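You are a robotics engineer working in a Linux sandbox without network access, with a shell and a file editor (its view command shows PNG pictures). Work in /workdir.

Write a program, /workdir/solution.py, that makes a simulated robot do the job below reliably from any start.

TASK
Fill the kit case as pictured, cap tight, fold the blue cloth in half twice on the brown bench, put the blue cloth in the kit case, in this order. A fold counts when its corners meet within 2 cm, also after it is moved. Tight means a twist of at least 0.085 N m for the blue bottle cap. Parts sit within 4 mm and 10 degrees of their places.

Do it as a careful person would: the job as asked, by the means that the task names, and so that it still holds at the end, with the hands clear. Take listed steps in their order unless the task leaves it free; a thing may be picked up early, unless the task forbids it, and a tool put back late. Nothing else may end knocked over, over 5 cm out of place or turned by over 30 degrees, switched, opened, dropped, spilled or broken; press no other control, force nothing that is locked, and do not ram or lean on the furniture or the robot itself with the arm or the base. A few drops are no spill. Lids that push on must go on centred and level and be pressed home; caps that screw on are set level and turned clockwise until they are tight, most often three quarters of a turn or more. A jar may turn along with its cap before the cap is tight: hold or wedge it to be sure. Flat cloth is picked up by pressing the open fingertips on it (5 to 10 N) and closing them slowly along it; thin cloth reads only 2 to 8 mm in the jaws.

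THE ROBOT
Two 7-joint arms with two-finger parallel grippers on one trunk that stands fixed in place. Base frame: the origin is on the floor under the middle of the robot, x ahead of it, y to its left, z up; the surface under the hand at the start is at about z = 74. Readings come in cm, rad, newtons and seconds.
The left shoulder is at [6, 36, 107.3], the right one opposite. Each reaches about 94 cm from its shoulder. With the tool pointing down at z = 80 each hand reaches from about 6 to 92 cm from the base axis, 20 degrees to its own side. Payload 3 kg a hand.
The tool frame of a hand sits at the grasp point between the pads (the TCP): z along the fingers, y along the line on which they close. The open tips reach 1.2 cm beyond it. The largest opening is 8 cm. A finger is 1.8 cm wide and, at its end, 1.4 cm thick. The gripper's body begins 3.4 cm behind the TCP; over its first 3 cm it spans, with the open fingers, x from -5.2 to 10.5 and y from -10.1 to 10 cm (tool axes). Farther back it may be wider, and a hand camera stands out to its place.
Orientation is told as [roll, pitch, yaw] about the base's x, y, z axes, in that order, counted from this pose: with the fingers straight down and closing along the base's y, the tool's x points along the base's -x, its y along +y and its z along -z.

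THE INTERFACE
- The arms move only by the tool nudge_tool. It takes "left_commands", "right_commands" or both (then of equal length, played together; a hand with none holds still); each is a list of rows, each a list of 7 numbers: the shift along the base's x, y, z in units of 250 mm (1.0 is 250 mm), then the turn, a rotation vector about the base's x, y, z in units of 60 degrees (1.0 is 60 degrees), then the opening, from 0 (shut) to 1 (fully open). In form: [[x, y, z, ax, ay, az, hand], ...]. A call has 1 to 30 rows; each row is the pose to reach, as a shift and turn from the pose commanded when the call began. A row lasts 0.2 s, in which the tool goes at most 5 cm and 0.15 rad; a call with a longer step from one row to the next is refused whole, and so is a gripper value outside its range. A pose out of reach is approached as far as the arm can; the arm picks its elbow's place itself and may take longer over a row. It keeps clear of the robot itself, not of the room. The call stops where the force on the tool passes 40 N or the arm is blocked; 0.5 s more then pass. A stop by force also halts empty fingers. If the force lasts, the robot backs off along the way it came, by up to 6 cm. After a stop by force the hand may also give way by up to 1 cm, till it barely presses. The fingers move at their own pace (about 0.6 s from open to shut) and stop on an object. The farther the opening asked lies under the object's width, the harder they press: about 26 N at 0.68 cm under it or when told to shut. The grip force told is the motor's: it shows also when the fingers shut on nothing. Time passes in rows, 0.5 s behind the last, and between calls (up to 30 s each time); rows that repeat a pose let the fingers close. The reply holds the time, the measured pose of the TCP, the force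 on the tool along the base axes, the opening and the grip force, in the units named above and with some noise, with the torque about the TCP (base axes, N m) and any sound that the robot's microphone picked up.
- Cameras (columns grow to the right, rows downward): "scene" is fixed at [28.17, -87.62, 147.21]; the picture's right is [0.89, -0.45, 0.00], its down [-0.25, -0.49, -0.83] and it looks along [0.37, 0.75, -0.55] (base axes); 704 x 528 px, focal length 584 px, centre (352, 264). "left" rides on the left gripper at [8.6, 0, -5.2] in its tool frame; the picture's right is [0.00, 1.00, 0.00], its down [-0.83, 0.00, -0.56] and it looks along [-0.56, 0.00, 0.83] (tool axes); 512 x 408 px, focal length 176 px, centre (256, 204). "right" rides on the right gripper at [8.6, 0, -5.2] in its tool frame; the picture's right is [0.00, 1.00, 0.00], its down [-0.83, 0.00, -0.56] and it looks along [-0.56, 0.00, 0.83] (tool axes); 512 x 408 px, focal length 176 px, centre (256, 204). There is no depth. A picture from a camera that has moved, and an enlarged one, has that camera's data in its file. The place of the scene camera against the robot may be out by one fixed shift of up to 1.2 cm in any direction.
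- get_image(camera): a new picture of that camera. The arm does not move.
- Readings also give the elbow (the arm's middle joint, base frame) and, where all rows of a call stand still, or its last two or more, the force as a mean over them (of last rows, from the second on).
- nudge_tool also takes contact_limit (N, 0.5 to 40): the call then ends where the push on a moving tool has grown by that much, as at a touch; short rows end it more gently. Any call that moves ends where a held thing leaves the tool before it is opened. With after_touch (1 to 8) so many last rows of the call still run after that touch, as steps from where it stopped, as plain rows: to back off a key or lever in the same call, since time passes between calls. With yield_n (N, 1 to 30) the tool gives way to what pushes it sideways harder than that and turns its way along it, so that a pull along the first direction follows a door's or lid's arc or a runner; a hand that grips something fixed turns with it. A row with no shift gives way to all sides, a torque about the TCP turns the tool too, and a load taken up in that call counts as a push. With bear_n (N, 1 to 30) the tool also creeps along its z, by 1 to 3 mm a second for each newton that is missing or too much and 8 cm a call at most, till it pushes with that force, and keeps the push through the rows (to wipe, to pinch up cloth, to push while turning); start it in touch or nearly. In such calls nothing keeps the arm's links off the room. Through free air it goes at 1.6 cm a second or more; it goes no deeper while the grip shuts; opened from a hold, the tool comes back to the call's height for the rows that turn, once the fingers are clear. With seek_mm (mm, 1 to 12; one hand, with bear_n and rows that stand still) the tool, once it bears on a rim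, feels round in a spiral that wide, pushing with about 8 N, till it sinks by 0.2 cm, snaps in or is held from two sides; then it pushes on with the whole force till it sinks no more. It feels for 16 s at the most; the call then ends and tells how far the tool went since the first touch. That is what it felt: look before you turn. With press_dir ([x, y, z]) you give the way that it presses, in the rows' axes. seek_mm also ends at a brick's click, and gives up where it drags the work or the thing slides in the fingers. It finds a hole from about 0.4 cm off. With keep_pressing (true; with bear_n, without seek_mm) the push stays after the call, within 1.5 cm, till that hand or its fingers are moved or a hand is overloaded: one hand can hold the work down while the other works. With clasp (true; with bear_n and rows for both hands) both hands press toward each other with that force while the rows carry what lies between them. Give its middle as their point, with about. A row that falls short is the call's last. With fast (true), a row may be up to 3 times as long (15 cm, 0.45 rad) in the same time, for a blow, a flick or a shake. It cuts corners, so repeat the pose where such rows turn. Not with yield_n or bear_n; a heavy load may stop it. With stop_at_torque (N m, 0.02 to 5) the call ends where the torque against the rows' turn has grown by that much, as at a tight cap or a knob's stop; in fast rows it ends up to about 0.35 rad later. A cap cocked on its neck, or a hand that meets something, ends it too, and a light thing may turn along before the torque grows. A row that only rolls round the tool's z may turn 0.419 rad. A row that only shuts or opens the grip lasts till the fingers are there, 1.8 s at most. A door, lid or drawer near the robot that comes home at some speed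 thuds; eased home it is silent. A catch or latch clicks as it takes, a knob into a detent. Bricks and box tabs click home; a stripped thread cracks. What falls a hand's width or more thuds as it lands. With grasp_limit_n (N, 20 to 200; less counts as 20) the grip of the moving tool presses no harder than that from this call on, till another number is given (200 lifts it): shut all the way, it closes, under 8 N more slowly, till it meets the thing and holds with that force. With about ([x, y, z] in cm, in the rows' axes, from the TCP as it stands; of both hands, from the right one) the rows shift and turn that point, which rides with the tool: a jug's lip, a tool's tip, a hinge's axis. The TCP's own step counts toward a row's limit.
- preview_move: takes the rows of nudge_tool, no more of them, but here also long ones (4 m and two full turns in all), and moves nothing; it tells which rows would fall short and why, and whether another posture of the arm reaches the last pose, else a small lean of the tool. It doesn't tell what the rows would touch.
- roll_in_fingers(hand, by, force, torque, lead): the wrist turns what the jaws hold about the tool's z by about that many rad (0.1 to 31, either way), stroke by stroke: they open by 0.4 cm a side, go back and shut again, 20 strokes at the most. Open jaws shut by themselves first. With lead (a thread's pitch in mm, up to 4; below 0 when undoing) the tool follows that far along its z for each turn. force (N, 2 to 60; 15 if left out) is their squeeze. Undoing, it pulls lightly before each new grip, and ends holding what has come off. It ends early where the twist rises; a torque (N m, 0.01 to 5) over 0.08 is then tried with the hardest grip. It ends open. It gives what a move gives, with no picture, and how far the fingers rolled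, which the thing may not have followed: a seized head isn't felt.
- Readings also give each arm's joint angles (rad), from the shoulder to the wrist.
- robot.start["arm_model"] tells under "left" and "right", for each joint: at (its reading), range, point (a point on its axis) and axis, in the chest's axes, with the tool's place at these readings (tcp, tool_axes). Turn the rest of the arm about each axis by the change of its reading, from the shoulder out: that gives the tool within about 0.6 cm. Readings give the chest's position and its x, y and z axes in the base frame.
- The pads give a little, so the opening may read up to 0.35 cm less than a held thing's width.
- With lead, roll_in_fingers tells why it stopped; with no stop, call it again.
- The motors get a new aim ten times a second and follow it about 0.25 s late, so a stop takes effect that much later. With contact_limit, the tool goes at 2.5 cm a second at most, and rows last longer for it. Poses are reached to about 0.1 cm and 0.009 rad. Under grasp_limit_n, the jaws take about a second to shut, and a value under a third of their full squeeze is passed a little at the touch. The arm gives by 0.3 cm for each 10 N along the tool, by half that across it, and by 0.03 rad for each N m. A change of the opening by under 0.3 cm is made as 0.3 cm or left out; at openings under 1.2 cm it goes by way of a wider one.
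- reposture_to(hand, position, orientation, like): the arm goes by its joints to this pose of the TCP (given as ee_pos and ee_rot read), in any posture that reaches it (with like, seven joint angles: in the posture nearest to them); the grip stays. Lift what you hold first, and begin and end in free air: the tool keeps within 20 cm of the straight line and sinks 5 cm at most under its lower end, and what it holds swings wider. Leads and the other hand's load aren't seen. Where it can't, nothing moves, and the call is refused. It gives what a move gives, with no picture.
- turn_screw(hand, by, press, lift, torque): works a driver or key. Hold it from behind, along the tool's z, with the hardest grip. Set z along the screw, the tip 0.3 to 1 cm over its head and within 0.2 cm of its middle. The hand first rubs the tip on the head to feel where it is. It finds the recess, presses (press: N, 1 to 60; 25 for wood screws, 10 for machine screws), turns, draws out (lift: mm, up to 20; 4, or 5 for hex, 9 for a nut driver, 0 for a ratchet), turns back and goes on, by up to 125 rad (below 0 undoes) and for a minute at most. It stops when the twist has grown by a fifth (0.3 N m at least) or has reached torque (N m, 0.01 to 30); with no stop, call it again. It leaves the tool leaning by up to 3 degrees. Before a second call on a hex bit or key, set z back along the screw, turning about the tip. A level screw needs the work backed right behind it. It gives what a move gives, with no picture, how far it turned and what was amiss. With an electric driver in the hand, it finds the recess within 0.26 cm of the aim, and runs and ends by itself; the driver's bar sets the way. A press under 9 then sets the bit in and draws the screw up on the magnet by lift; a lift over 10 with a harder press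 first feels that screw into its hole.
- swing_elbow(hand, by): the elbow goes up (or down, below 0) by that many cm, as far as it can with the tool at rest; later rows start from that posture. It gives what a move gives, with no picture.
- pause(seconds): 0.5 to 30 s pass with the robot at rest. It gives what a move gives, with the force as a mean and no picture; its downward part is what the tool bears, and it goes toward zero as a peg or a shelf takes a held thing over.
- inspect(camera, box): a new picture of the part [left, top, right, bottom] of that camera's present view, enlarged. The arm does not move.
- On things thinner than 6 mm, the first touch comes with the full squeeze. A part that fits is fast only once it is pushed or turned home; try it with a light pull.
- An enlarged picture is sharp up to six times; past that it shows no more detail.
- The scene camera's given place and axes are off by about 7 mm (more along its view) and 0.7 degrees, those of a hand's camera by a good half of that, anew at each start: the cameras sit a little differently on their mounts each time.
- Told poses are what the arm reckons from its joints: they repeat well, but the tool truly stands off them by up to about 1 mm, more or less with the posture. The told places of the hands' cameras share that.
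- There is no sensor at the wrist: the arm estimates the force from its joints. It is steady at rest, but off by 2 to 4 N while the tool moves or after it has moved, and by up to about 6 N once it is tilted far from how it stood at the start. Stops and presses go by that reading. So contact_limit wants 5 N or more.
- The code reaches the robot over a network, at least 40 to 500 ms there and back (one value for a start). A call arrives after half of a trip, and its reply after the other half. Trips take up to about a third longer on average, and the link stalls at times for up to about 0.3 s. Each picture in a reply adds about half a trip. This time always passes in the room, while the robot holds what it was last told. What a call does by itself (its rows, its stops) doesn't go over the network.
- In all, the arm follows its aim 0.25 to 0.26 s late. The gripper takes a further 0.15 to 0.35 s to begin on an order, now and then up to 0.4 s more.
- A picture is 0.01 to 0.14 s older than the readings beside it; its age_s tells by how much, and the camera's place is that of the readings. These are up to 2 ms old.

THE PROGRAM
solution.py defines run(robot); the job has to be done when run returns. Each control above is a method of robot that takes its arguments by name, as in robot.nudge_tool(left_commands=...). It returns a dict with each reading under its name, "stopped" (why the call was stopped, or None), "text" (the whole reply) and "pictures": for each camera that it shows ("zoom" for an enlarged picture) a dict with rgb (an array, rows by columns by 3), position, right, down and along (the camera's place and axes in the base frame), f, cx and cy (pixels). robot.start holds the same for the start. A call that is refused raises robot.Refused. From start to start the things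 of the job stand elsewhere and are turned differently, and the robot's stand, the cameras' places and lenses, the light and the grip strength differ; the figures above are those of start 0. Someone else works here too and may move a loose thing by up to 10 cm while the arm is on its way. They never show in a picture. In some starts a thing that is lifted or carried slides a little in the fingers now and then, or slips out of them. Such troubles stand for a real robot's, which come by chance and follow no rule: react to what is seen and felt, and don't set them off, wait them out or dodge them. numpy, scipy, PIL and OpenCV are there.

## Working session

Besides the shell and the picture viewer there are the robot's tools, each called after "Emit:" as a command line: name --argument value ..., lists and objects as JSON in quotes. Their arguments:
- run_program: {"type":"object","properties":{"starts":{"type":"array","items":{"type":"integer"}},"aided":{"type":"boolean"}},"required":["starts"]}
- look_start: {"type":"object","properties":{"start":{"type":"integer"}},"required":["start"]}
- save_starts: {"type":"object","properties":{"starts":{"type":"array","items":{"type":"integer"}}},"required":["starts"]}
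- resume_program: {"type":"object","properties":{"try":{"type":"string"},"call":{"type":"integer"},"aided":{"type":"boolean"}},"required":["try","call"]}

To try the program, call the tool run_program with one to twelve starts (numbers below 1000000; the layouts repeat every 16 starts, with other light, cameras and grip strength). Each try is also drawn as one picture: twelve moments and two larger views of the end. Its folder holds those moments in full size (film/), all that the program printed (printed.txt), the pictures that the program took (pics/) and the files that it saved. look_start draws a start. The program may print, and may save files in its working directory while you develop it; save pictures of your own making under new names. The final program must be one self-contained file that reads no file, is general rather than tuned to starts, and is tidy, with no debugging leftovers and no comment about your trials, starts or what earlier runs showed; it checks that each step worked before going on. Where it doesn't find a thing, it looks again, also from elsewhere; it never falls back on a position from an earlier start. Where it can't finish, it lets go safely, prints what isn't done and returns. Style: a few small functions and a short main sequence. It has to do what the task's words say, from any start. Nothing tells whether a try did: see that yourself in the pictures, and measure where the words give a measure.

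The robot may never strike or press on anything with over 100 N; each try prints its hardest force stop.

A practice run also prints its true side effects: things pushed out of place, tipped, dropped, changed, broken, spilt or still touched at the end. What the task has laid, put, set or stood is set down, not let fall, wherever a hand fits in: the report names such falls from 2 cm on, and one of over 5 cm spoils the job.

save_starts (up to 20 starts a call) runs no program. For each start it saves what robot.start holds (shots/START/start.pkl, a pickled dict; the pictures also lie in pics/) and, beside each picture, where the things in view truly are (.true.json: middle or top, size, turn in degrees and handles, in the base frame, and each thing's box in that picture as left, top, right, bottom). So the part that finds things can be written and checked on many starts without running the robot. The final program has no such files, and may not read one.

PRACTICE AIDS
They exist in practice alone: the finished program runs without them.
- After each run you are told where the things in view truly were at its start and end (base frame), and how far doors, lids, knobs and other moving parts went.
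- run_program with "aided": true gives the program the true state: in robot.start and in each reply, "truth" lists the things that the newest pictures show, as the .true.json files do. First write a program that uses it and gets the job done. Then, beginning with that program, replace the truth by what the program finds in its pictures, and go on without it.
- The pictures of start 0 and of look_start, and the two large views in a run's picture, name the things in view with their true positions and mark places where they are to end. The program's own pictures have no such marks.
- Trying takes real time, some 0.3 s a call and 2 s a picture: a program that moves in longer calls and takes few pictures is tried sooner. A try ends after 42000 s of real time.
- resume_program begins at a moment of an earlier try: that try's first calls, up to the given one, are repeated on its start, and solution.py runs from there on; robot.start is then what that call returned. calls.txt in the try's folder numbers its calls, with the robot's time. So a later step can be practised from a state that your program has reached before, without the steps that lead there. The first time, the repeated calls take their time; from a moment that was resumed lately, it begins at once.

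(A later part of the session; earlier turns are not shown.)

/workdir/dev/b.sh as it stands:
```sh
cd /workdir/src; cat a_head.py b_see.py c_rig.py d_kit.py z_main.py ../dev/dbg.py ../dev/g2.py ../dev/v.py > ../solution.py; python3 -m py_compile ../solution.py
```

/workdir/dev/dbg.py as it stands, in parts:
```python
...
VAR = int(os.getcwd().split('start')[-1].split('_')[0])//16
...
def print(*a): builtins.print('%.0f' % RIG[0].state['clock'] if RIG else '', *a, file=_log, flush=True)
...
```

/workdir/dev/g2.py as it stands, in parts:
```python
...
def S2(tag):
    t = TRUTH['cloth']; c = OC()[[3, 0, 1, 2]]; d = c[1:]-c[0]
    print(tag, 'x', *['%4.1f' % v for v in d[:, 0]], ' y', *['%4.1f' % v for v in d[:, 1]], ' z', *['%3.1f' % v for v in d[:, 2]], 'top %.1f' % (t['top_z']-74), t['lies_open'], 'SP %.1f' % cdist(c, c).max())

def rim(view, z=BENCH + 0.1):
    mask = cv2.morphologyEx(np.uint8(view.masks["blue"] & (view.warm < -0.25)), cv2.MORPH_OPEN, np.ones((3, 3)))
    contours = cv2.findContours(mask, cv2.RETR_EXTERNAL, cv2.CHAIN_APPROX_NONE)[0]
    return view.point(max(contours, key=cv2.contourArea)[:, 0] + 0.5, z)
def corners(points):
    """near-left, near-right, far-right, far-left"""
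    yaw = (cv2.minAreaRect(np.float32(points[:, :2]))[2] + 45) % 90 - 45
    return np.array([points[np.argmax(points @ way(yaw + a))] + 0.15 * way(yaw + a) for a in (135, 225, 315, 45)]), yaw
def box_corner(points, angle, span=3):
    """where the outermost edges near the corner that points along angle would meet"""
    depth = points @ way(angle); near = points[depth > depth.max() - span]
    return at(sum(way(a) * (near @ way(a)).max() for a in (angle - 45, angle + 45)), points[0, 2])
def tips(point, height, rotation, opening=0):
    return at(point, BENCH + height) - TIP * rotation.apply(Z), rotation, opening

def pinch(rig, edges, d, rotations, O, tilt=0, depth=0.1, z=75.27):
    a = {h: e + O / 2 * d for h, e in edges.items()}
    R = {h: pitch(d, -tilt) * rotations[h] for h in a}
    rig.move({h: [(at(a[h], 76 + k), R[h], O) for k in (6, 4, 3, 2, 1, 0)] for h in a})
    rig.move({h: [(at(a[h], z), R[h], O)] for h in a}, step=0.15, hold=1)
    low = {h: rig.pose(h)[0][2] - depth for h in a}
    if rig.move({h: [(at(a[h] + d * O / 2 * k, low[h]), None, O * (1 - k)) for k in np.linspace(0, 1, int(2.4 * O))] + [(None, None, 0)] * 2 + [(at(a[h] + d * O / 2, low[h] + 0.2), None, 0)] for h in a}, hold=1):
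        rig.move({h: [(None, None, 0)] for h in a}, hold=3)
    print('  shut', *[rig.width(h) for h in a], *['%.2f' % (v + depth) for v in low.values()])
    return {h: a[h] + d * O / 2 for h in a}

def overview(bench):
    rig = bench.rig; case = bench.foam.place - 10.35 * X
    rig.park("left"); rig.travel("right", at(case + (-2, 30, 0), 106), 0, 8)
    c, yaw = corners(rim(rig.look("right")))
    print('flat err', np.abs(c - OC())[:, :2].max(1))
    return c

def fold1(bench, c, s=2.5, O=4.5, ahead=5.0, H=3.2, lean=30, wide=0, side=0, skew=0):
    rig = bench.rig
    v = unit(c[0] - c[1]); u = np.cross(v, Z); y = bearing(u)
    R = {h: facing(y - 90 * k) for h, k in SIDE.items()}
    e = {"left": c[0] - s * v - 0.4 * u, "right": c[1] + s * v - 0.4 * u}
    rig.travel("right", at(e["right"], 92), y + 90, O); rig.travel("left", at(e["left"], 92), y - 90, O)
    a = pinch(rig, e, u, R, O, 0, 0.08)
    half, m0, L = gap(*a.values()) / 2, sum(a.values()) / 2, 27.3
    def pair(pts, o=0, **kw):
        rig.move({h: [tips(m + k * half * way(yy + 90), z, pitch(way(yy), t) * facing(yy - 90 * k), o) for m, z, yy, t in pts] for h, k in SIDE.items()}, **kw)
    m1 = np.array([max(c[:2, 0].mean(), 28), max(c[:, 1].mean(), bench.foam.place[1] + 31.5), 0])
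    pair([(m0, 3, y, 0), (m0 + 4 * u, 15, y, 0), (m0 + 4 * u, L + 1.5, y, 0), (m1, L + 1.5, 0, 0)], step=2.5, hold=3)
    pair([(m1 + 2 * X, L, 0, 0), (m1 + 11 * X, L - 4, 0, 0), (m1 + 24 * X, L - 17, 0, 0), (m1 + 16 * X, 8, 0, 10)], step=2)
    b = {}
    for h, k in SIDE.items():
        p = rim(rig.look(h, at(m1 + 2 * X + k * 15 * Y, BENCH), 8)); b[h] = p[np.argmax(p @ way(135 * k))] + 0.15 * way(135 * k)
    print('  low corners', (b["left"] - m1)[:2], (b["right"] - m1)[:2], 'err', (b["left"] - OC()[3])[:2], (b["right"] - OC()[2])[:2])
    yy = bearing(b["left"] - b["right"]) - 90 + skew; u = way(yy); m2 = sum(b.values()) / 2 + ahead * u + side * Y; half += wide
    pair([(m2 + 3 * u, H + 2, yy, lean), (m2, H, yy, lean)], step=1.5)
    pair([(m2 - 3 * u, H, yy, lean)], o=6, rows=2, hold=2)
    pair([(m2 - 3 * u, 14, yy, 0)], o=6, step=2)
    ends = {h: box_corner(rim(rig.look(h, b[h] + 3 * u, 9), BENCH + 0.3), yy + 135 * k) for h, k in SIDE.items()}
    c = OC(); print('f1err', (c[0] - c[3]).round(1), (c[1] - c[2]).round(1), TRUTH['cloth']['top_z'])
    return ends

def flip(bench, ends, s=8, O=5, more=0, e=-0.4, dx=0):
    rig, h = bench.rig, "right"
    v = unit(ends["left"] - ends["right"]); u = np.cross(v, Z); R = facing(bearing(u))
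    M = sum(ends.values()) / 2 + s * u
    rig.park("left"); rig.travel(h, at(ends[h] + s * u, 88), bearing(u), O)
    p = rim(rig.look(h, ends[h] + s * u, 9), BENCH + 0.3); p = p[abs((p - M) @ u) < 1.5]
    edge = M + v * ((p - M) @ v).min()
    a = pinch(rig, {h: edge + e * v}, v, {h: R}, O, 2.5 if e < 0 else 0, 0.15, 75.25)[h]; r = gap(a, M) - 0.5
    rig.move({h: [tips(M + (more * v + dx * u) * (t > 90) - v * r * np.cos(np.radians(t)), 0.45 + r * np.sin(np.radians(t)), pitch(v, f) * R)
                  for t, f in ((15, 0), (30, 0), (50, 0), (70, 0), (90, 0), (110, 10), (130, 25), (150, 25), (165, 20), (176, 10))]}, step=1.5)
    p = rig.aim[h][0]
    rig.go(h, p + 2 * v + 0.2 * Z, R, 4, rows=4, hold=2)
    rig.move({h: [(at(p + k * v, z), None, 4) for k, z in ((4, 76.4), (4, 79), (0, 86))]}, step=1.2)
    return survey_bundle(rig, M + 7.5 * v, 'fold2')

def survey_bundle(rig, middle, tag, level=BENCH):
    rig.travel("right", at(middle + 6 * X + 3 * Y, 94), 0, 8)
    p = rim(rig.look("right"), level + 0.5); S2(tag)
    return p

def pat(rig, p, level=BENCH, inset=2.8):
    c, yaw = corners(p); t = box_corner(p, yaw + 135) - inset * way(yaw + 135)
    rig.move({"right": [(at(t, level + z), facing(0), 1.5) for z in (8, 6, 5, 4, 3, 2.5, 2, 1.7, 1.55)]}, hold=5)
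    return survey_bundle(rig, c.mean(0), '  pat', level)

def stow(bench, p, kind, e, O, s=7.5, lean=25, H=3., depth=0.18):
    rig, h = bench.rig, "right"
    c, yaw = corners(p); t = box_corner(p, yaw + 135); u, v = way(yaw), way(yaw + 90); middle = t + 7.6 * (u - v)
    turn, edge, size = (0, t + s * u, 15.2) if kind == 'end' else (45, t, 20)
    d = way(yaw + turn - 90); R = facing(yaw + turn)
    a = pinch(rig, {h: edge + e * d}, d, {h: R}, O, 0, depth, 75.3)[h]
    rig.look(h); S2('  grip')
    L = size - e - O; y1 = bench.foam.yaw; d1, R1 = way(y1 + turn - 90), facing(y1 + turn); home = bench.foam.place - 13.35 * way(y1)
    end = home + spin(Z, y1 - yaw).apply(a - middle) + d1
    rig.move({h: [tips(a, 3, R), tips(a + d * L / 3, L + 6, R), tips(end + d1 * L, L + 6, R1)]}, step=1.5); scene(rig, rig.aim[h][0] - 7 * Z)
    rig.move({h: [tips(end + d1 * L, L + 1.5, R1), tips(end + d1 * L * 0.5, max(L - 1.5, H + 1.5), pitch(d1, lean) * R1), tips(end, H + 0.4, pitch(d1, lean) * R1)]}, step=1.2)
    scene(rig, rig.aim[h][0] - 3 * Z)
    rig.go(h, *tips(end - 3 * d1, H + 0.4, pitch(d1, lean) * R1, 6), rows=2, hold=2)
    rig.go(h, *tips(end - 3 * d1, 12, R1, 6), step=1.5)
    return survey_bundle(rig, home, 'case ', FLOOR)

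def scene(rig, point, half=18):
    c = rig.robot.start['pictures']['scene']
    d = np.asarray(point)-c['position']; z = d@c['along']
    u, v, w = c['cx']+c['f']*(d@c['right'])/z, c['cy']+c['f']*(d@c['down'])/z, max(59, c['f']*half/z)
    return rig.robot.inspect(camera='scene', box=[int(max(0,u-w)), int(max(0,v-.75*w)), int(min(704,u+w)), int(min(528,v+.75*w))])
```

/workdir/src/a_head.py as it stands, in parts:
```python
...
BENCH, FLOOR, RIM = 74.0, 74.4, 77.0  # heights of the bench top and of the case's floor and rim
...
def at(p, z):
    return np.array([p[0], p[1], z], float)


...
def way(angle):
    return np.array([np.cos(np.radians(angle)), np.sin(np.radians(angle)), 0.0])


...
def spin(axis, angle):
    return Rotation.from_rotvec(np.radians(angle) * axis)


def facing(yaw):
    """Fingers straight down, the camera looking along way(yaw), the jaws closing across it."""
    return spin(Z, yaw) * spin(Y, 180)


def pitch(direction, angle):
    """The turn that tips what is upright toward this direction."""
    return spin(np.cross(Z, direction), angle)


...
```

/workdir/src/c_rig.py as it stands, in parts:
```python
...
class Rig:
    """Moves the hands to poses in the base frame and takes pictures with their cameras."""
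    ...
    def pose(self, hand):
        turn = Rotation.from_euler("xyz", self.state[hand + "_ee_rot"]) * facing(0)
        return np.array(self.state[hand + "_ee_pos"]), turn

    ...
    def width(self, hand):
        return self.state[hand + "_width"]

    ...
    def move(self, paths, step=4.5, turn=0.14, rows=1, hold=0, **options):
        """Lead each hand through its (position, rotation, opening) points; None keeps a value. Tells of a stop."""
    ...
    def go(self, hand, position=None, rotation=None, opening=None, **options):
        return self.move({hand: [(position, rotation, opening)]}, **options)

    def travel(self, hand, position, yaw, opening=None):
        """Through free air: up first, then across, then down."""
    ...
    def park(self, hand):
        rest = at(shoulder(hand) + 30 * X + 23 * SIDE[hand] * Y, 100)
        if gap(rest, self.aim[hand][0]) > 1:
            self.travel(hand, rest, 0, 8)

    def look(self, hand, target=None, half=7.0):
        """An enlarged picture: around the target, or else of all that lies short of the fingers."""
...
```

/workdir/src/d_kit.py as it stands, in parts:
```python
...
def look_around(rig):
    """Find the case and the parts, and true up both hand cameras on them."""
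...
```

View /workdir/tmp/a.png

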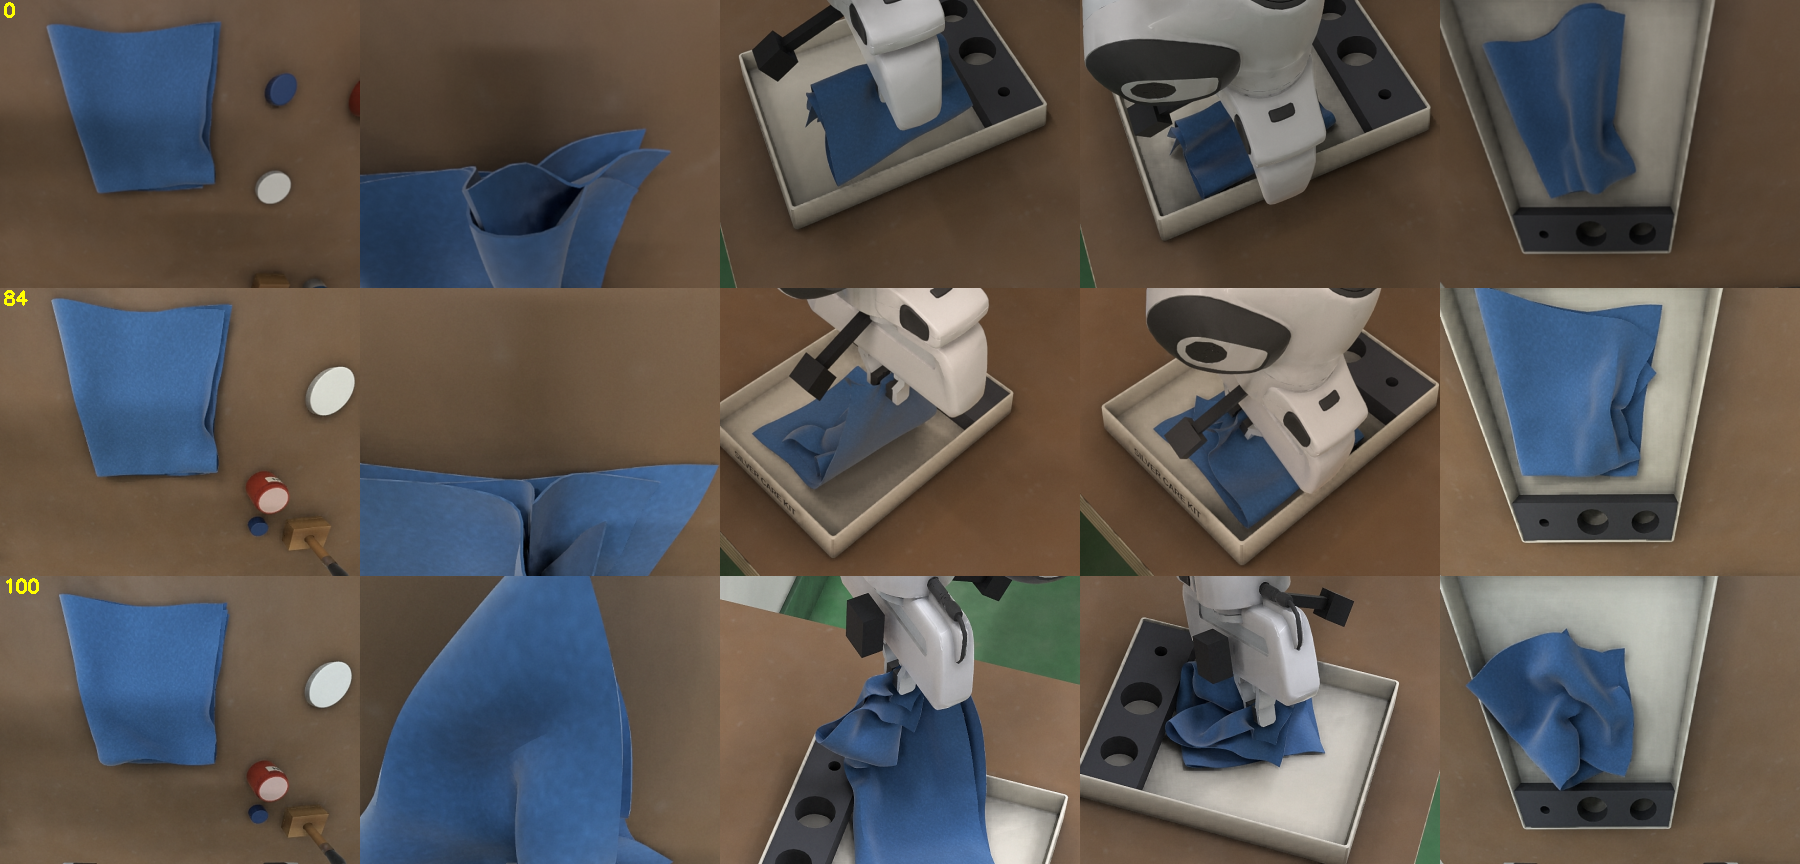

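```bash
cd /workdir; cat > dev/sub.py <<'EOF'
def sub(f, a, b):
    f='/workdir/'+f; s=open(f).read(); assert s.count(a)==1, (f, a, s.count(a)); open(f,'w').write(s.replace(a,b))
def between(f, a, b, new):
    f='/workdir/'+f; s=open(f).read(); i=s.index(a); j=s.index(b,i) if b else len(s); open(f,'w').write(s[:i]+new+s[j:])
EOF
cd dev; python3 - <<'EOF'
from sub import *
between('dev/g2.py','def pinch(','def overview','''def pinch(rig, edges, d, rotations, O, tilt=(0, 0), depth=0.1, z=75.27):
    a = {h: e + O / 2 * d for h, e in edges.items()}
    R = {h: pitch(d, -tilt[0]) * rotations[h] for h in a}
    rig.move({h: [(at(a[h], 76 + k), R[h], O) for k in (6, 4, 3, 2, 1, 0)] for h in a})
    rig.move({h: [(at(a[h], z), R[h], O)] for h in a}, step=0.15, hold=1)
    low = {h: rig.pose(h)[0][2] - depth for h in a}
    def row(h, k, up=0): return at(a[h] + d * O / 2 * k, low[h] + up), pitch(d, -tilt[0] - (tilt[1] - tilt[0]) * k * k) * rotations[h], O * (1 - k)
    if rig.move({h: [row(h, k) for k in np.linspace(0, 1, int(2.4 * O))] + [row(h, 1)] * 2 + [row(h, 1, 0.2)] for h in a}, hold=1):
        rig.move({h: [(None, None, 0)] for h in a}, hold=3)
    print('  shut', *[rig.width(h) for h in a], *['%.2f' % (v + depth) for v in low.values()])
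    return {h: a[h] + d * O / 2 for h in a}

''')
sub('dev/g2.py','a = pinch(rig, e, u, R, O, 0, 0.08)','a = pinch(rig, e, u, R, O, (1.3, 2.5), 0.08)')
sub('dev/g2.py','2.5 if e < 0 else 0, 0.15','(2.2, 5), 0.15')
between('dev/g2.py','def stow(','def scene','''def stow(bench, p, O, s, tilt=None, lean=25, H=3.2, depth=0.18, e=-0.6, kind='end'):
    rig, h = bench.rig, "right"
    c, yaw = corners(p); t = box_corner(p, yaw + 135); u, v = way(yaw), way(yaw + 90); middle = t + 7.6 * (u - v)
    rig.travel(h, at(t + s * u, 86), yaw, O)
    p = rim(rig.look(h, t + s * u, 9), BENCH + 0.2); p = p[abs((p - t) @ u - s) < 1.3]
    edge = t + s * u + v * ((p - t) @ v).max()
    d = -v; R = facing(yaw)
    a = pinch(rig, {h: edge + e * d}, d, {h: R}, O, tilt or (20 / (O + 1.4), 8), depth, 75.3)[h]
    rig.look(h, at(a, 74), 8); S2('  grip')
    L = 15.2 - e - O; y1 = bench.foam.yaw; d1, R1 = way(y1 - 90), facing(y1); home = bench.foam.place - 13.35 * way(y1)
    end = home + spin(Z, y1 - yaw).apply(a - middle) + d1
    rig.move({h: [tips(a, 3, R), tips(a + d * L / 3, L + 6, R), tips(end + d1 * L, L + 6, R1)]}, step=1.5)
    rig.move({h: [tips(end + d1 * L, L + 1.5, R1), tips(end + d1 * L * 0.5, max(L - 1.5, H + 1.5), pitch(d1, lean) * R1), tips(end, H + 0.4, pitch(d1, lean) * R1)]}, step=1.2)
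    rig.look(h, at(end, 75), 10)
    rig.go(h, *tips(end - 3 * d1, H + 0.4, pitch(d1, lean) * R1, 6), rows=2, hold=2)
    rig.go(h, *tips(end - 3 * d1, 12, R1, 6), step=1.5)
    return survey_bundle(rig, home, 'case ', FLOOR)

''')
EOF
cat > v.py <<'EOF'

def padshape(rig):
    rig.park("left"); rig.travel("right", at((56, -45), 85), 90, 5)
    for t in (0, 3, 6, 10, 15, 22, 30, -6, -15, 0):
        R = pitch(X, t) * facing(90); z = 74 + 1.2 * np.cos(np.radians(t)) + 3.9 * abs(np.sin(np.radians(t)))
        rig.go("right", at((56, -45), 79), R); rig.go("right", at((56, -45), z + .5), step=1); rig.go("right", at((56, -45), z - 1), step=.1, contact_limit=6)
        p, R = rig.pose("right"); low = min((p + R.apply((0, k * rig.width("right") / 2, 1.2)))[2] for k in (-1, 1))
        print(t, 'inner edge height %.2f' % (low - 74), rig.state['right_contact_force']); rig.go("right", at((56, -45), 79))
def run(robot):
    rig = Rig(robot); bench = look_around(rig)
    f1, f2, st = VARS[VAR % len(VARS)]; print('variant', f1, f2, st)
    p = pat(rig, flip(bench, fold1(bench, overview(bench), **f1), **f2))
    pat(rig, stow(bench, p, *st), FLOOR)
    if VAR == 0: padshape(rig)
VARS = [({'skew': -1, 'side': .1}, {}, (O, s)) for O in (4.7, 6.7) for s in (3.5, 5.5, 7.5)]
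EOF
sh b.sh; cat > l.sh <<'EOF'
cd /workdir; for d in $(ls -d runs/$1_* | sort -t t -k3 -n); do echo "== ${d##*start} $(grep variant $d/log.txt | cut -d' ' -f3-)"; grep -E "${2:-.}" $d/log.txt | grep -v variant | cut -d' ' -f2- | cut -c1-${3:-130}; done
EOF
```

```text
(no output)
```

Emit:
run_program --starts '[0,16,32,48,64,80,100,116,132,148,164,180]' --aided true

```text
start 0: the program ran to its end; ended at 231 s after 121 calls; force stops 0; side effects: none; picture: runs/038_start0/film.png
truly, at the start (base frame, cm): silver dip bottle middle [71.6, 45.4, 77.6], turned 162.0 degrees; red polish pot middle [42.6, 40.7, 76.1], turned 57.0 degrees; round brush middle [70.7, 36.8, 79.2], turned 89.0 degrees; blue bottle cap middle [42.3, 31.1, 74.8], turned 29.0 degrees; white pot lid middle [52.6, 33.1, 74.5], turned 79.0 degrees; blue cloth middle [51.8, 6.5, 74.0], its own corners [[35.5, 21.6, 74.1], [36.8, -8.7, 74.1], [67.1, -8.0, 74.1], [65.9, 22.2, 74.1]], 100% lying open; brown bench top [64.0, 8.0, 74.0], turned -90.0 degrees; kit case top [46.0, -22.0, 74.4], turned -90.0 degrees; brush block middle [70.7, 36.8, 75.2], turned -91.0 degrees; kit case middle [49.0, -22.0, 75.5], turned -90.0 degrees
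truly, at the end (base frame, cm): silver dip bottle middle [71.6, 45.4, 77.6], turned 162.0 degrees; red polish pot middle [42.6, 40.7, 76.1], turned 57.0 degrees; round brush middle [70.7, 36.8, 79.2], turned 89.0 degrees; blue bottle cap middle [42.3, 31.1, 74.8], turned 29.0 degrees; white pot lid middle [52.6, 33.1, 74.5], turned 79.0 degrees; blue cloth middle [43.4, -22.7, 75.6], its own corners [[38.2, -16.1, 74.5], [38.5, -14.7, 74.5], [38.0, -15.1, 74.8], [39.5, -15.7, 74.5]], 24% lying open; brown bench top [64.0, 8.0, 74.0], turned -90.0 degrees; kit case top [46.0, -22.0, 74.4], turned -90.0 degrees; kit case middle [49.0, -22.0, 75.5], turned -90.0 degrees

start 16: the program ran to its end; ended at 161 s after 80 calls; force stops 0; side effects: none; picture: runs/038_start16/film.png
truly, at the start (base frame, cm): silver dip bottle middle [71.6, 45.4, 77.6], turned 162.0 degrees; red polish pot middle [42.6, 40.7, 76.1], turned 57.0 degrees; round brush middle [70.7, 36.8, 79.2], turned 89.0 degrees; blue bottle cap middle [42.3, 31.1, 74.8], turned 29.0 degrees; white pot lid middle [52.6, 33.1, 74.5], turned 79.0 degrees; blue cloth middle [51.8, 6.5, 74.0], its own corners [[35.5, 21.6, 74.1], [36.8, -8.7, 74.1], [67.1, -8.0, 74.1], [65.9, 22.2, 74.1]], 100% lying open; brown bench top [64.0, 8.0, 74.0], turned -90.0 degrees; kit case top [46.0, -22.0, 74.4], turned -90.0 degrees; care kit leaflet middle [84.4, -3.9, 87.3], turned -85.0 degrees; kit case middle [49.0, -22.0, 75.5], turned -90.0 degrees; brush block middle [70.7, 36.8, 75.2], turned -91.0 degrees
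truly, at the end (base frame, cm): silver dip bottle middle [71.6, 45.4, 77.6], turned 162.0 degrees; red polish pot middle [42.6, 40.7, 76.1], turned 57.0 degrees; round brush middle [70.7, 36.8, 79.2], turned 89.0 degrees; blue bottle cap middle [42.3, 31.1, 74.8], turned 29.0 degrees; white pot lid middle [52.6, 33.1, 74.5], turned 79.0 degrees; blue cloth middle [44.4, -22.3, 74.9], its own corners [[35.8, -16.9, 74.5], [39.8, -13.4, 74.5], [38.4, -13.9, 74.5], [36.5, -17.2, 74.5]], 29% lying open; brown bench top [64.0, 8.0, 74.0], turned -90.0 degrees; kit case top [46.0, -22.0, 74.4], turned -90.0 degrees; kit case middle [49.0, -22.0, 75.5], turned -90.0 degrees; care kit leaflet middle [84.4, -3.9, 87.3], turned -85.0 degrees

start 32: the program crashed; ended at 97 s after 46 calls; force stops 0; side effects: silver cloth is still touched; picture: runs/038_start32/film.png
truly, at the start (base frame, cm): silver dip bottle middle [71.6, 45.4, 77.6], turned 162.0 degrees; red polish pot middle [42.6, 40.7, 76.1], turned 57.0 degrees; round brush middle [70.7, 36.8, 79.2], turned 89.0 degrees; blue bottle cap middle [42.3, 31.1, 74.8], turned 29.0 degrees; white pot lid middle [52.6, 33.1, 74.5], turned 79.0 degrees; blue cloth middle [51.8, 6.5, 74.0], its own corners [[35.5, 21.6, 74.1], [36.8, -8.7, 74.1], [67.1, -8.0, 74.1], [65.9, 22.2, 74.1]], 100% lying open; brown bench top [64.0, 8.0, 74.0], turned -90.0 degrees; kit case top [46.0, -22.0, 74.4], turned -90.0 degrees; brush block middle [70.7, 36.8, 75.2], turned -91.0 degrees; kit case middle [49.0, -22.0, 75.5], turned -90.0 degrees
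truly, at the end (base frame, cm): silver dip bottle middle [71.6, 45.4, 77.6], turned 162.0 degrees; red polish pot middle [42.6, 40.7, 76.1], turned 57.0 degrees; round brush middle [70.7, 36.8, 79.2], turned 89.0 degrees; blue bottle cap middle [42.3, 31.1, 74.8], turned 29.0 degrees; white pot lid middle [52.6, 33.1, 74.5], turned 79.0 degrees; blue cloth middle [47.4, 17.1, 75.4], its own corners [[52.2, 24.4, 82.0], [40.6, 18.6, 74.8], [48.5, 8.4, 74.1], [36.7, 17.3, 74.2]], 29% lying open; brown bench top [64.0, 8.0, 74.0], turned -90.0 degrees; kit case top [46.0, -22.0, 74.4], turned -90.0 degrees; kit case middle [49.0, -22.0, 75.5], turned -90.0 degrees; brush block middle [70.7, 36.8, 75.2], turned -91.0 degrees; care kit leaflet middle [84.4, -3.9, 87.3], turned -85.0 degrees
Traceback (most recent call last):
  File "solution.py", line 943, in run
    p = pat(rig, flip(bench, fold1(bench, overview(bench), **f1), **f2))
                             ~~~~~^^^^^^^^^^^^^^^^^^^^^^^^^^^^^^
  File "solution.py", line 874, in fold1
    p = rim(rig.look(h, at(m1 + 2 * X + k * 15 * Y, BENCH), 8)); b[h] = p[np.argmax(p @ way(135 * k))] + 0.15 * way(135 * k)
  File "solution.py", line 828, in rim
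    return view.point(max(contours, key=cv2.contourArea)[:, 0] + 0.5, z)
                      ~~~^^^^^^^^^^^^^^^^^^^^^^^^^^^^^^^
ValueError: max() iterable argument is empty

start 48: the program ran to its end; ended at 183 s after 82 calls; force stops 0; side effects: none; picture: runs/038_start48/film.png
truly, at the start (base frame, cm): silver dip bottle middle [71.6, 45.4, 77.6], turned 162.0 degrees; red polish pot middle [42.6, 40.7, 76.1], turned 57.0 degrees; round brush middle [70.7, 36.8, 79.2], turned 89.0 degrees; blue bottle cap middle [42.3, 31.1, 74.8], turned 29.0 degrees; white pot lid middle [52.6, 33.1, 74.5], turned 79.0 degrees; blue cloth middle [51.8, 6.5, 74.0], its own corners [[35.5, 21.6, 74.1], [36.8, -8.7, 74.1], [67.1, -8.0, 74.1], [65.9, 22.2, 74.1]], 100% lying open; brown bench top [64.0, 8.0, 74.0], turned -90.0 degrees; kit case top [46.0, -22.0, 74.4], turned -90.0 degrees; care kit leaflet middle [84.4, -3.9, 87.3], turned -85.0 degrees; brush block middle [70.7, 36.8, 75.2], turned -91.0 degrees; kit case middle [49.0, -22.0, 75.5], turned -90.0 degrees
truly, at the end (base frame, cm): silver dip bottle middle [71.6, 45.4, 77.6], turned 162.0 degrees; red polish pot middle [42.6, 40.7, 76.1], turned 57.0 degrees; round brush middle [70.7, 36.8, 79.2], turned 89.0 degrees; blue bottle cap middle [42.3, 31.1, 74.8], turned 29.0 degrees; white pot lid middle [52.6, 33.1, 74.5], turned 79.0 degrees; blue cloth middle [45.4, -22.0, 75.2], its own corners [[39.6, -13.7, 74.5], [39.3, -14.2, 74.6], [39.3, -14.9, 74.7], [42.4, -14.0, 74.5]], 25% lying open; brown bench top [64.0, 8.0, 74.0], turned -90.0 degrees; kit case top [46.0, -22.0, 74.4], turned -90.0 degrees; kit case middle [49.0, -22.0, 75.5], turned -90.0 degrees; care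 kit leaflet middle [84.4, -3.9, 87.3], turned -85.0 degrees

start 64: the program ran to its end; ended at 159 s after 80 calls; force stops 0; side effects: none; picture: runs/038_start64/film.png
truly, at the start (base frame, cm): silver dip bottle middle [71.6, 45.4, 77.6], turned 162.0 degrees; red polish pot middle [42.6, 40.7, 76.1], turned 57.0 degrees; round brush middle [70.7, 36.8, 79.2], turned 89.0 degrees; blue bottle cap middle [42.3, 31.1, 74.8], turned 29.0 degrees; white pot lid middle [52.6, 33.1, 74.5], turned 79.0 degrees; blue cloth middle [51.8, 6.5, 74.0], its own corners [[35.5, 21.6, 74.1], [36.8, -8.7, 74.1], [67.1, -8.0, 74.1], [65.9, 22.2, 74.1]], 100% lying open; brown bench top [64.0, 8.0, 74.0], turned -90.0 degrees; kit case top [46.0, -22.0, 74.4], turned -90.0 degrees; kit case middle [49.0, -22.0, 75.5], turned -90.0 degrees; care kit leaflet middle [84.4, -3.9, 87.3], turned -85.0 degrees; brush block middle [70.7, 36.8, 75.2], turned -91.0 degrees
truly, at the end (base frame, cm): silver dip bottle middle [71.6, 45.4, 77.6], turned 162.0 degrees; red polish pot middle [42.6, 40.7, 76.1], turned 57.0 degrees; round brush middle [70.7, 36.8, 79.2], turned 89.0 degrees; blue bottle cap middle [42.3, 31.1, 74.8], turned 29.0 degrees; white pot lid middle [52.6, 33.1, 74.5], turned 79.0 degrees; blue cloth middle [45.5, -24.1, 75.3], its own corners [[38.9, -16.3, 74.5], [43.6, -17.1, 77.1], [35.6, -24.1, 78.0], [40.9, -20.9, 74.6]], 29% lying open; brown bench top [64.0, 8.0, 74.0], turned -90.0 degrees; kit case top [46.0, -22.0, 74.4], turned -90.0 degrees; kit case middle [49.0, -22.0, 75.5], turned -90.0 degrees; care kit leaflet middle [84.4, -3.9, 87.3], turned -85.0 degrees

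start 80: the program ran to its end; ended at 177 s after 80 calls; force stops 0; side effects: none; picture: runs/038_start80/film.png
truly, at the start (base frame, cm): silver dip bottle middle [71.6, 45.4, 77.6], turned 162.0 degrees; red polish pot middle [42.6, 40.7, 76.1], turned 57.0 degrees; round brush middle [70.7, 36.8, 79.2], turned 89.0 degrees; blue bottle cap middle [42.3, 31.1, 74.8], turned 29.0 degrees; white pot lid middle [52.6, 33.1, 74.5], turned 79.0 degrees; blue cloth middle [51.8, 6.5, 74.0], its own corners [[35.5, 21.6, 74.1], [36.8, -8.7, 74.1], [67.1, -8.0, 74.1], [65.9, 22.2, 74.1]], 100% lying open; brown bench top [64.0, 8.0, 74.0], turned -90.0 degrees; kit case top [46.0, -22.0, 74.4], turned -90.0 degrees; brush block middle [70.7, 36.8, 75.2], turned -91.0 degrees; care kit leaflet middle [84.4, -3.9, 87.3], turned -85.0 degrees; kit case middle [49.0, -22.0, 75.5], turned -90.0 degrees
truly, at the end (base frame, cm): silver dip bottle middle [71.6, 45.4, 77.6], turned 162.0 degrees; red polish pot middle [42.6, 40.7, 76.1], turned 57.0 degrees; round brush middle [70.7, 36.8, 79.2], turned 89.0 degrees; blue bottle cap middle [42.3, 31.1, 74.8], turned 29.0 degrees; white pot lid middle [52.6, 33.1, 74.5], turned 79.0 degrees; blue cloth middle [46.1, -22.6, 74.8], its own corners [[39.4, -14.7, 74.5], [39.1, -14.5, 75.0], [39.0, -15.8, 75.1], [41.6, -15.2, 74.5]], 26% lying open; brown bench top [64.0, 8.0, 74.0], turned -90.0 degrees; kit case top [46.0, -22.0, 74.4], turned -90.0 degrees; kit case middle [49.0, -22.0, 75.5], turned -90.0 degrees; care kit leaflet middle [84.4, -3.9, 87.3], turned -85.0 degrees

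start 100: the program ran to its end; ended at 186 s after 86 calls; force stops 0; side effects: none; picture: runs/038_start100/film.png
truly, at the start (base frame, cm): silver dip bottle middle [42.5, 38.1, 77.6], turned -62.0 degrees; red polish pot middle [51.6, 26.2, 76.1], turned -141.0 degrees; round brush middle [58.8, 34.0, 79.2], turned 97.0 degrees; blue bottle cap middle [57.8, 27.0, 74.8], turned -94.0 degrees; white pot lid middle [41.2, 30.8, 74.5], turned 141.0 degrees; blue cloth middle [49.1, 2.2, 74.0], its own corners [[33.4, 17.9, 74.1], [33.5, -12.3, 74.1], [63.8, -12.9, 74.1], [63.8, 17.4, 74.1]], 100% lying open; brown bench top [64.0, 3.0, 74.0], turned -90.0 degrees; kit case top [46.0, -27.0, 74.4], turned -90.0 degrees; brush block middle [58.8, 34.0, 75.2], turned -83.0 degrees; kit case middle [49.0, -27.0, 75.5], turned -90.0 degrees; care kit leaflet middle [85.4, 14.3, 87.3], turned -95.0 degrees
truly, at the end (base frame, cm): silver dip bottle middle [42.5, 38.1, 77.6], turned -62.0 degrees; red polish pot middle [51.6, 26.2, 76.1], turned -141.0 degrees; round brush middle [58.8, 34.0, 79.2], turned 97.0 degrees; blue bottle cap middle [57.8, 27.0, 74.8], turned -94.0 degrees; white pot lid middle [41.2, 30.8, 74.5], turned 141.0 degrees; blue cloth middle [44.4, -28.6, 75.8], its own corners [[39.0, -21.6, 74.6], [40.0, -20.2, 74.6], [39.8, -20.6, 74.8], [37.0, -26.4, 74.5]], 21% lying open; brown bench top [64.0, 3.0, 74.0], turned -90.0 degrees; kit case top [46.0, -27.0, 74.4], turned -90.0 degrees; kit case middle [49.0, -27.0, 75.5], turned -90.0 degrees; brush block middle [58.8, 34.0, 75.2], turned -83.0 degrees

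start 116: the program ran to its end; ended at 162 s after 80 calls; force stops 0; side effects: none; picture: runs/038_start116/film.png
truly, at the start (base frame, cm): silver dip bottle middle [42.5, 38.1, 77.6], turned -62.0 degrees; red polish pot middle [51.6, 26.2, 76.1], turned -141.0 degrees; round brush middle [58.8, 34.0, 79.2], turned 97.0 degrees; blue bottle cap middle [57.8, 26.9, 74.8], turned -94.0 degrees; white pot lid middle [41.2, 30.7, 74.5], turned 141.0 degrees; blue cloth middle [49.1, 2.2, 74.0], its own corners [[33.4, 17.9, 74.1], [33.5, -12.4, 74.1], [63.8, -12.9, 74.1], [63.8, 17.4, 74.1]], 100% lying open; brown bench top [64.0, 3.0, 74.0], turned -90.0 degrees; kit case top [46.0, -27.0, 74.4], turned -90.0 degrees; brush block middle [58.8, 34.0, 75.2], turned -83.0 degrees; kit case middle [49.0, -27.0, 75.5], turned -90.0 degrees; care kit leaflet middle [85.5, 14.3, 87.3], turned -95.0 degrees
truly, at the end (base frame, cm): silver dip bottle middle [42.5, 38.1, 77.6], turned -62.0 degrees; red polish pot middle [51.6, 26.2, 76.1], turned -141.0 degrees; round brush middle [58.8, 34.0, 79.2], turned 97.0 degrees; blue bottle cap middle [57.8, 26.9, 74.8], turned -94.0 degrees; white pot lid middle [41.2, 30.7, 74.5], turned 141.0 degrees; blue cloth middle [46.5, -28.0, 75.6], its own corners [[39.3, -19.0, 74.8], [43.1, -19.0, 77.4], [43.3, -30.5, 74.5], [43.1, -29.3, 74.6]], 24% lying open; brown bench top [64.0, 3.0, 74.0], turned -90.0 degrees; kit case top [46.0, -27.0, 74.4], turned -90.0 degrees; kit case middle [49.0, -27.0, 75.5], turned -90.0 degrees; brush block middle [58.8, 34.0, 75.2], turned -83.0 degrees

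start 132: the program ran to its end; ended at 201 s after 86 calls; force stops 0; side effects: none; picture: runs/038_start132/film.png
truly, at the start (base frame, cm): silver dip bottle middle [42.5, 38.1, 77.6], turned -62.0 degrees; red polish pot middle [51.6, 26.2, 76.1], turned -141.0 degrees; round brush middle [58.8, 34.0, 79.2], turned 97.0 degrees; blue bottle cap middle [57.8, 26.9, 74.8], turned -94.0 degrees; white pot lid middle [41.2, 30.7, 74.5], turned 141.0 degrees; blue cloth middle [49.1, 2.2, 74.0], its own corners [[33.4, 17.9, 74.1], [33.5, -12.4, 74.1], [63.8, -12.9, 74.1], [63.8, 17.4, 74.1]], 100% lying open; brown bench top [64.0, 3.0, 74.0], turned -90.0 degrees; kit case top [46.0, -27.0, 74.4], turned -90.0 degrees; brush block middle [58.8, 34.0, 75.2], turned -83.0 degrees; kit case middle [49.0, -27.0, 75.5], turned -90.0 degrees; care kit leaflet middle [85.5, 14.3, 87.3], turned -95.0 degrees
truly, at the end (base frame, cm): silver dip bottle middle [42.5, 38.1, 77.6], turned -62.0 degrees; red polish pot middle [51.6, 26.2, 76.1], turned -141.0 degrees; round brush middle [58.8, 34.0, 79.2], turned 97.0 degrees; blue bottle cap middle [57.8, 26.9, 74.8], turned -94.0 degrees; white pot lid middle [41.2, 30.7, 74.5], turned 141.0 degrees; blue cloth middle [47.0, -29.5, 75.4], its own corners [[39.4, -21.8, 74.5], [39.3, -21.9, 74.9], [39.1, -22.4, 75.1], [41.1, -30.2, 74.4]], 27% lying open; brown bench top [64.0, 3.0, 74.0], turned -90.0 degrees; kit case top [46.0, -27.0, 74.4], turned -90.0 degrees; kit case middle [49.0, -27.0, 75.5], turned -90.0 degrees; brush block middle [58.8, 34.0, 75.2], turned -83.0 degrees

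start 148: the program ran to its end; ended at 166 s after 81 calls; force stops 1, the hardest at 47 N; side effects: none; picture: runs/038_start148/film.png
truly, at the start (base frame, cm): silver dip bottle middle [42.5, 38.1, 77.6], turned -62.0 degrees; red polish pot middle [51.6, 26.2, 76.1], turned -141.0 degrees; round brush middle [58.8, 34.0, 79.2], turned 97.0 degrees; blue bottle cap middle [57.8, 26.9, 74.8], turned -94.0 degrees; white pot lid middle [41.2, 30.7, 74.5], turned 141.0 degrees; blue cloth middle [49.1, 2.2, 74.0], its own corners [[33.4, 17.9, 74.1], [33.5, -12.4, 74.1], [63.8, -12.9, 74.1], [63.8, 17.4, 74.1]], 100% lying open; brown bench top [64.0, 3.0, 74.0], turned -90.0 degrees; kit case top [46.0, -27.0, 74.4], turned -90.0 degrees; kit case middle [49.0, -27.0, 75.5], turned -90.0 degrees; brush block middle [58.8, 34.0, 75.2], turned -83.0 degrees; care kit leaflet middle [85.5, 14.3, 87.3], turned -95.0 degrees
truly, at the end (base frame, cm): silver dip bottle middle [42.5, 38.1, 77.6], turned -62.0 degrees; red polish pot middle [51.6, 26.2, 76.1], turned -141.0 degrees; round brush middle [58.8, 34.0, 79.2], turned 97.0 degrees; blue bottle cap middle [57.8, 26.9, 74.8], turned -94.0 degrees; white pot lid middle [41.2, 30.7, 74.5], turned 141.0 degrees; blue cloth middle [44.8, -29.6, 75.3], its own corners [[38.2, -23.7, 75.0], [39.9, -21.8, 74.5], [39.5, -21.6, 74.7], [41.8, -21.1, 74.5]], 24% lying open; brown bench top [64.0, 3.0, 74.0], turned -90.0 degrees; kit case top [46.0, -27.0, 74.4], turned -90.0 degrees; kit case middle [49.0, -27.0, 75.5], turned -90.0 degrees; brush block middle [58.8, 34.0, 75.2], turned -83.0 degrees

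start 164: the program ran to its end; ended at 216 s after 86 calls; force stops 0; side effects: none; picture: runs/038_start164/film.png
truly, at the start (base frame, cm): silver dip bottle middle [42.5, 38.1, 77.6], turned -62.0 degrees; red polish pot middle [51.6, 26.2, 76.1], turned -141.0 degrees; round brush middle [58.8, 34.0, 79.2], turned 97.0 degrees; blue bottle cap middle [57.8, 26.9, 74.8], turned -94.0 degrees; white pot lid middle [41.2, 30.7, 74.5], turned 141.0 degrees; blue cloth middle [49.1, 2.2, 74.0], its own corners [[33.4, 17.9, 74.1], [33.5, -12.4, 74.1], [63.8, -12.9, 74.1], [63.8, 17.4, 74.1]], 100% lying open; brown bench top [64.0, 3.0, 74.0], turned -90.0 degrees; kit case top [46.0, -27.0, 74.4], turned -90.0 degrees; brush block middle [58.8, 34.0, 75.2], turned -83.0 degrees; kit case middle [49.0, -27.0, 75.5], turned -90.0 degrees
truly, at the end (base frame, cm): silver dip bottle middle [42.5, 38.1, 77.6], turned -62.0 degrees; red polish pot middle [51.6, 26.2, 76.1], turned -141.0 degrees; round brush middle [58.8, 34.0, 79.2], turned 97.0 degrees; blue bottle cap middle [57.8, 26.9, 74.8], turned -94.0 degrees; white pot lid middle [41.2, 30.7, 74.5], turned 141.0 degrees; blue cloth middle [45.9, -28.4, 75.0], its own corners [[39.4, -20.5, 74.5], [40.6, -19.9, 75.0], [40.0, -20.4, 75.1], [41.0, -20.6, 74.5]], 26% lying open; brown bench top [64.0, 3.0, 74.0], turned -90.0 degrees; kit case top [46.0, -27.0, 74.4], turned -90.0 degrees; kit case middle [49.0, -27.0, 75.5], turned -90.0 degrees; brush block middle [58.8, 34.0, 75.2], turned -83.0 degrees

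start 180: the program ran to its end; ended at 168 s after 80 calls; force stops 0; side effects: none; picture: runs/038_start180/film.png
truly, at the start (base frame, cm): silver dip bottle middle [42.5, 38.1, 77.6], turned -62.0 degrees; red polish pot middle [51.6, 26.2, 76.1], turned -141.0 degrees; round brush middle [58.8, 34.0, 79.2], turned 97.0 degrees; blue bottle cap middle [57.8, 27.0, 74.8], turned -94.0 degrees; white pot lid middle [41.2, 30.8, 74.5], turned 141.0 degrees; blue cloth middle [49.1, 2.2, 74.0], its own corners [[33.4, 17.9, 74.1], [33.5, -12.3, 74.1], [63.8, -12.9, 74.1], [63.8, 17.4, 74.1]], 100% lying open; brown bench top [64.0, 3.0, 74.0], turned -90.0 degrees; kit case top [46.0, -27.0, 74.4], turned -90.0 degrees; kit case middle [49.0, -27.0, 75.5], turned -90.0 degrees; brush block middle [58.8, 34.0, 75.2], turned -83.0 degrees; care kit leaflet middle [85.4, 14.3, 87.3], turned -95.0 degrees
truly, at the end (base frame, cm): silver dip bottle middle [42.5, 38.1, 77.6], turned -62.0 degrees; red polish pot middle [51.6, 26.2, 76.1], turned -141.0 degrees; round brush middle [58.8, 34.0, 79.2], turned 97.0 degrees; blue bottle cap middle [57.8, 27.0, 74.8], turned -94.0 degrees; white pot lid middle [41.2, 30.8, 74.5], turned 141.0 degrees; blue cloth middle [46.1, -28.4, 75.3], its own corners [[38.1, -21.0, 74.5], [45.5, -21.4, 77.6], [40.1, -32.0, 74.6], [39.9, -20.8, 74.5]], 28% lying open; brown bench top [64.0, 3.0, 74.0], turned -90.0 degrees; kit case top [46.0, -27.0, 74.4], turned -90.0 degrees; kit case middle [49.0, -27.0, 75.5], turned -90.0 degrees; brush block middle [58.8, 34.0, 75.2], turned -83.0 degrees
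```

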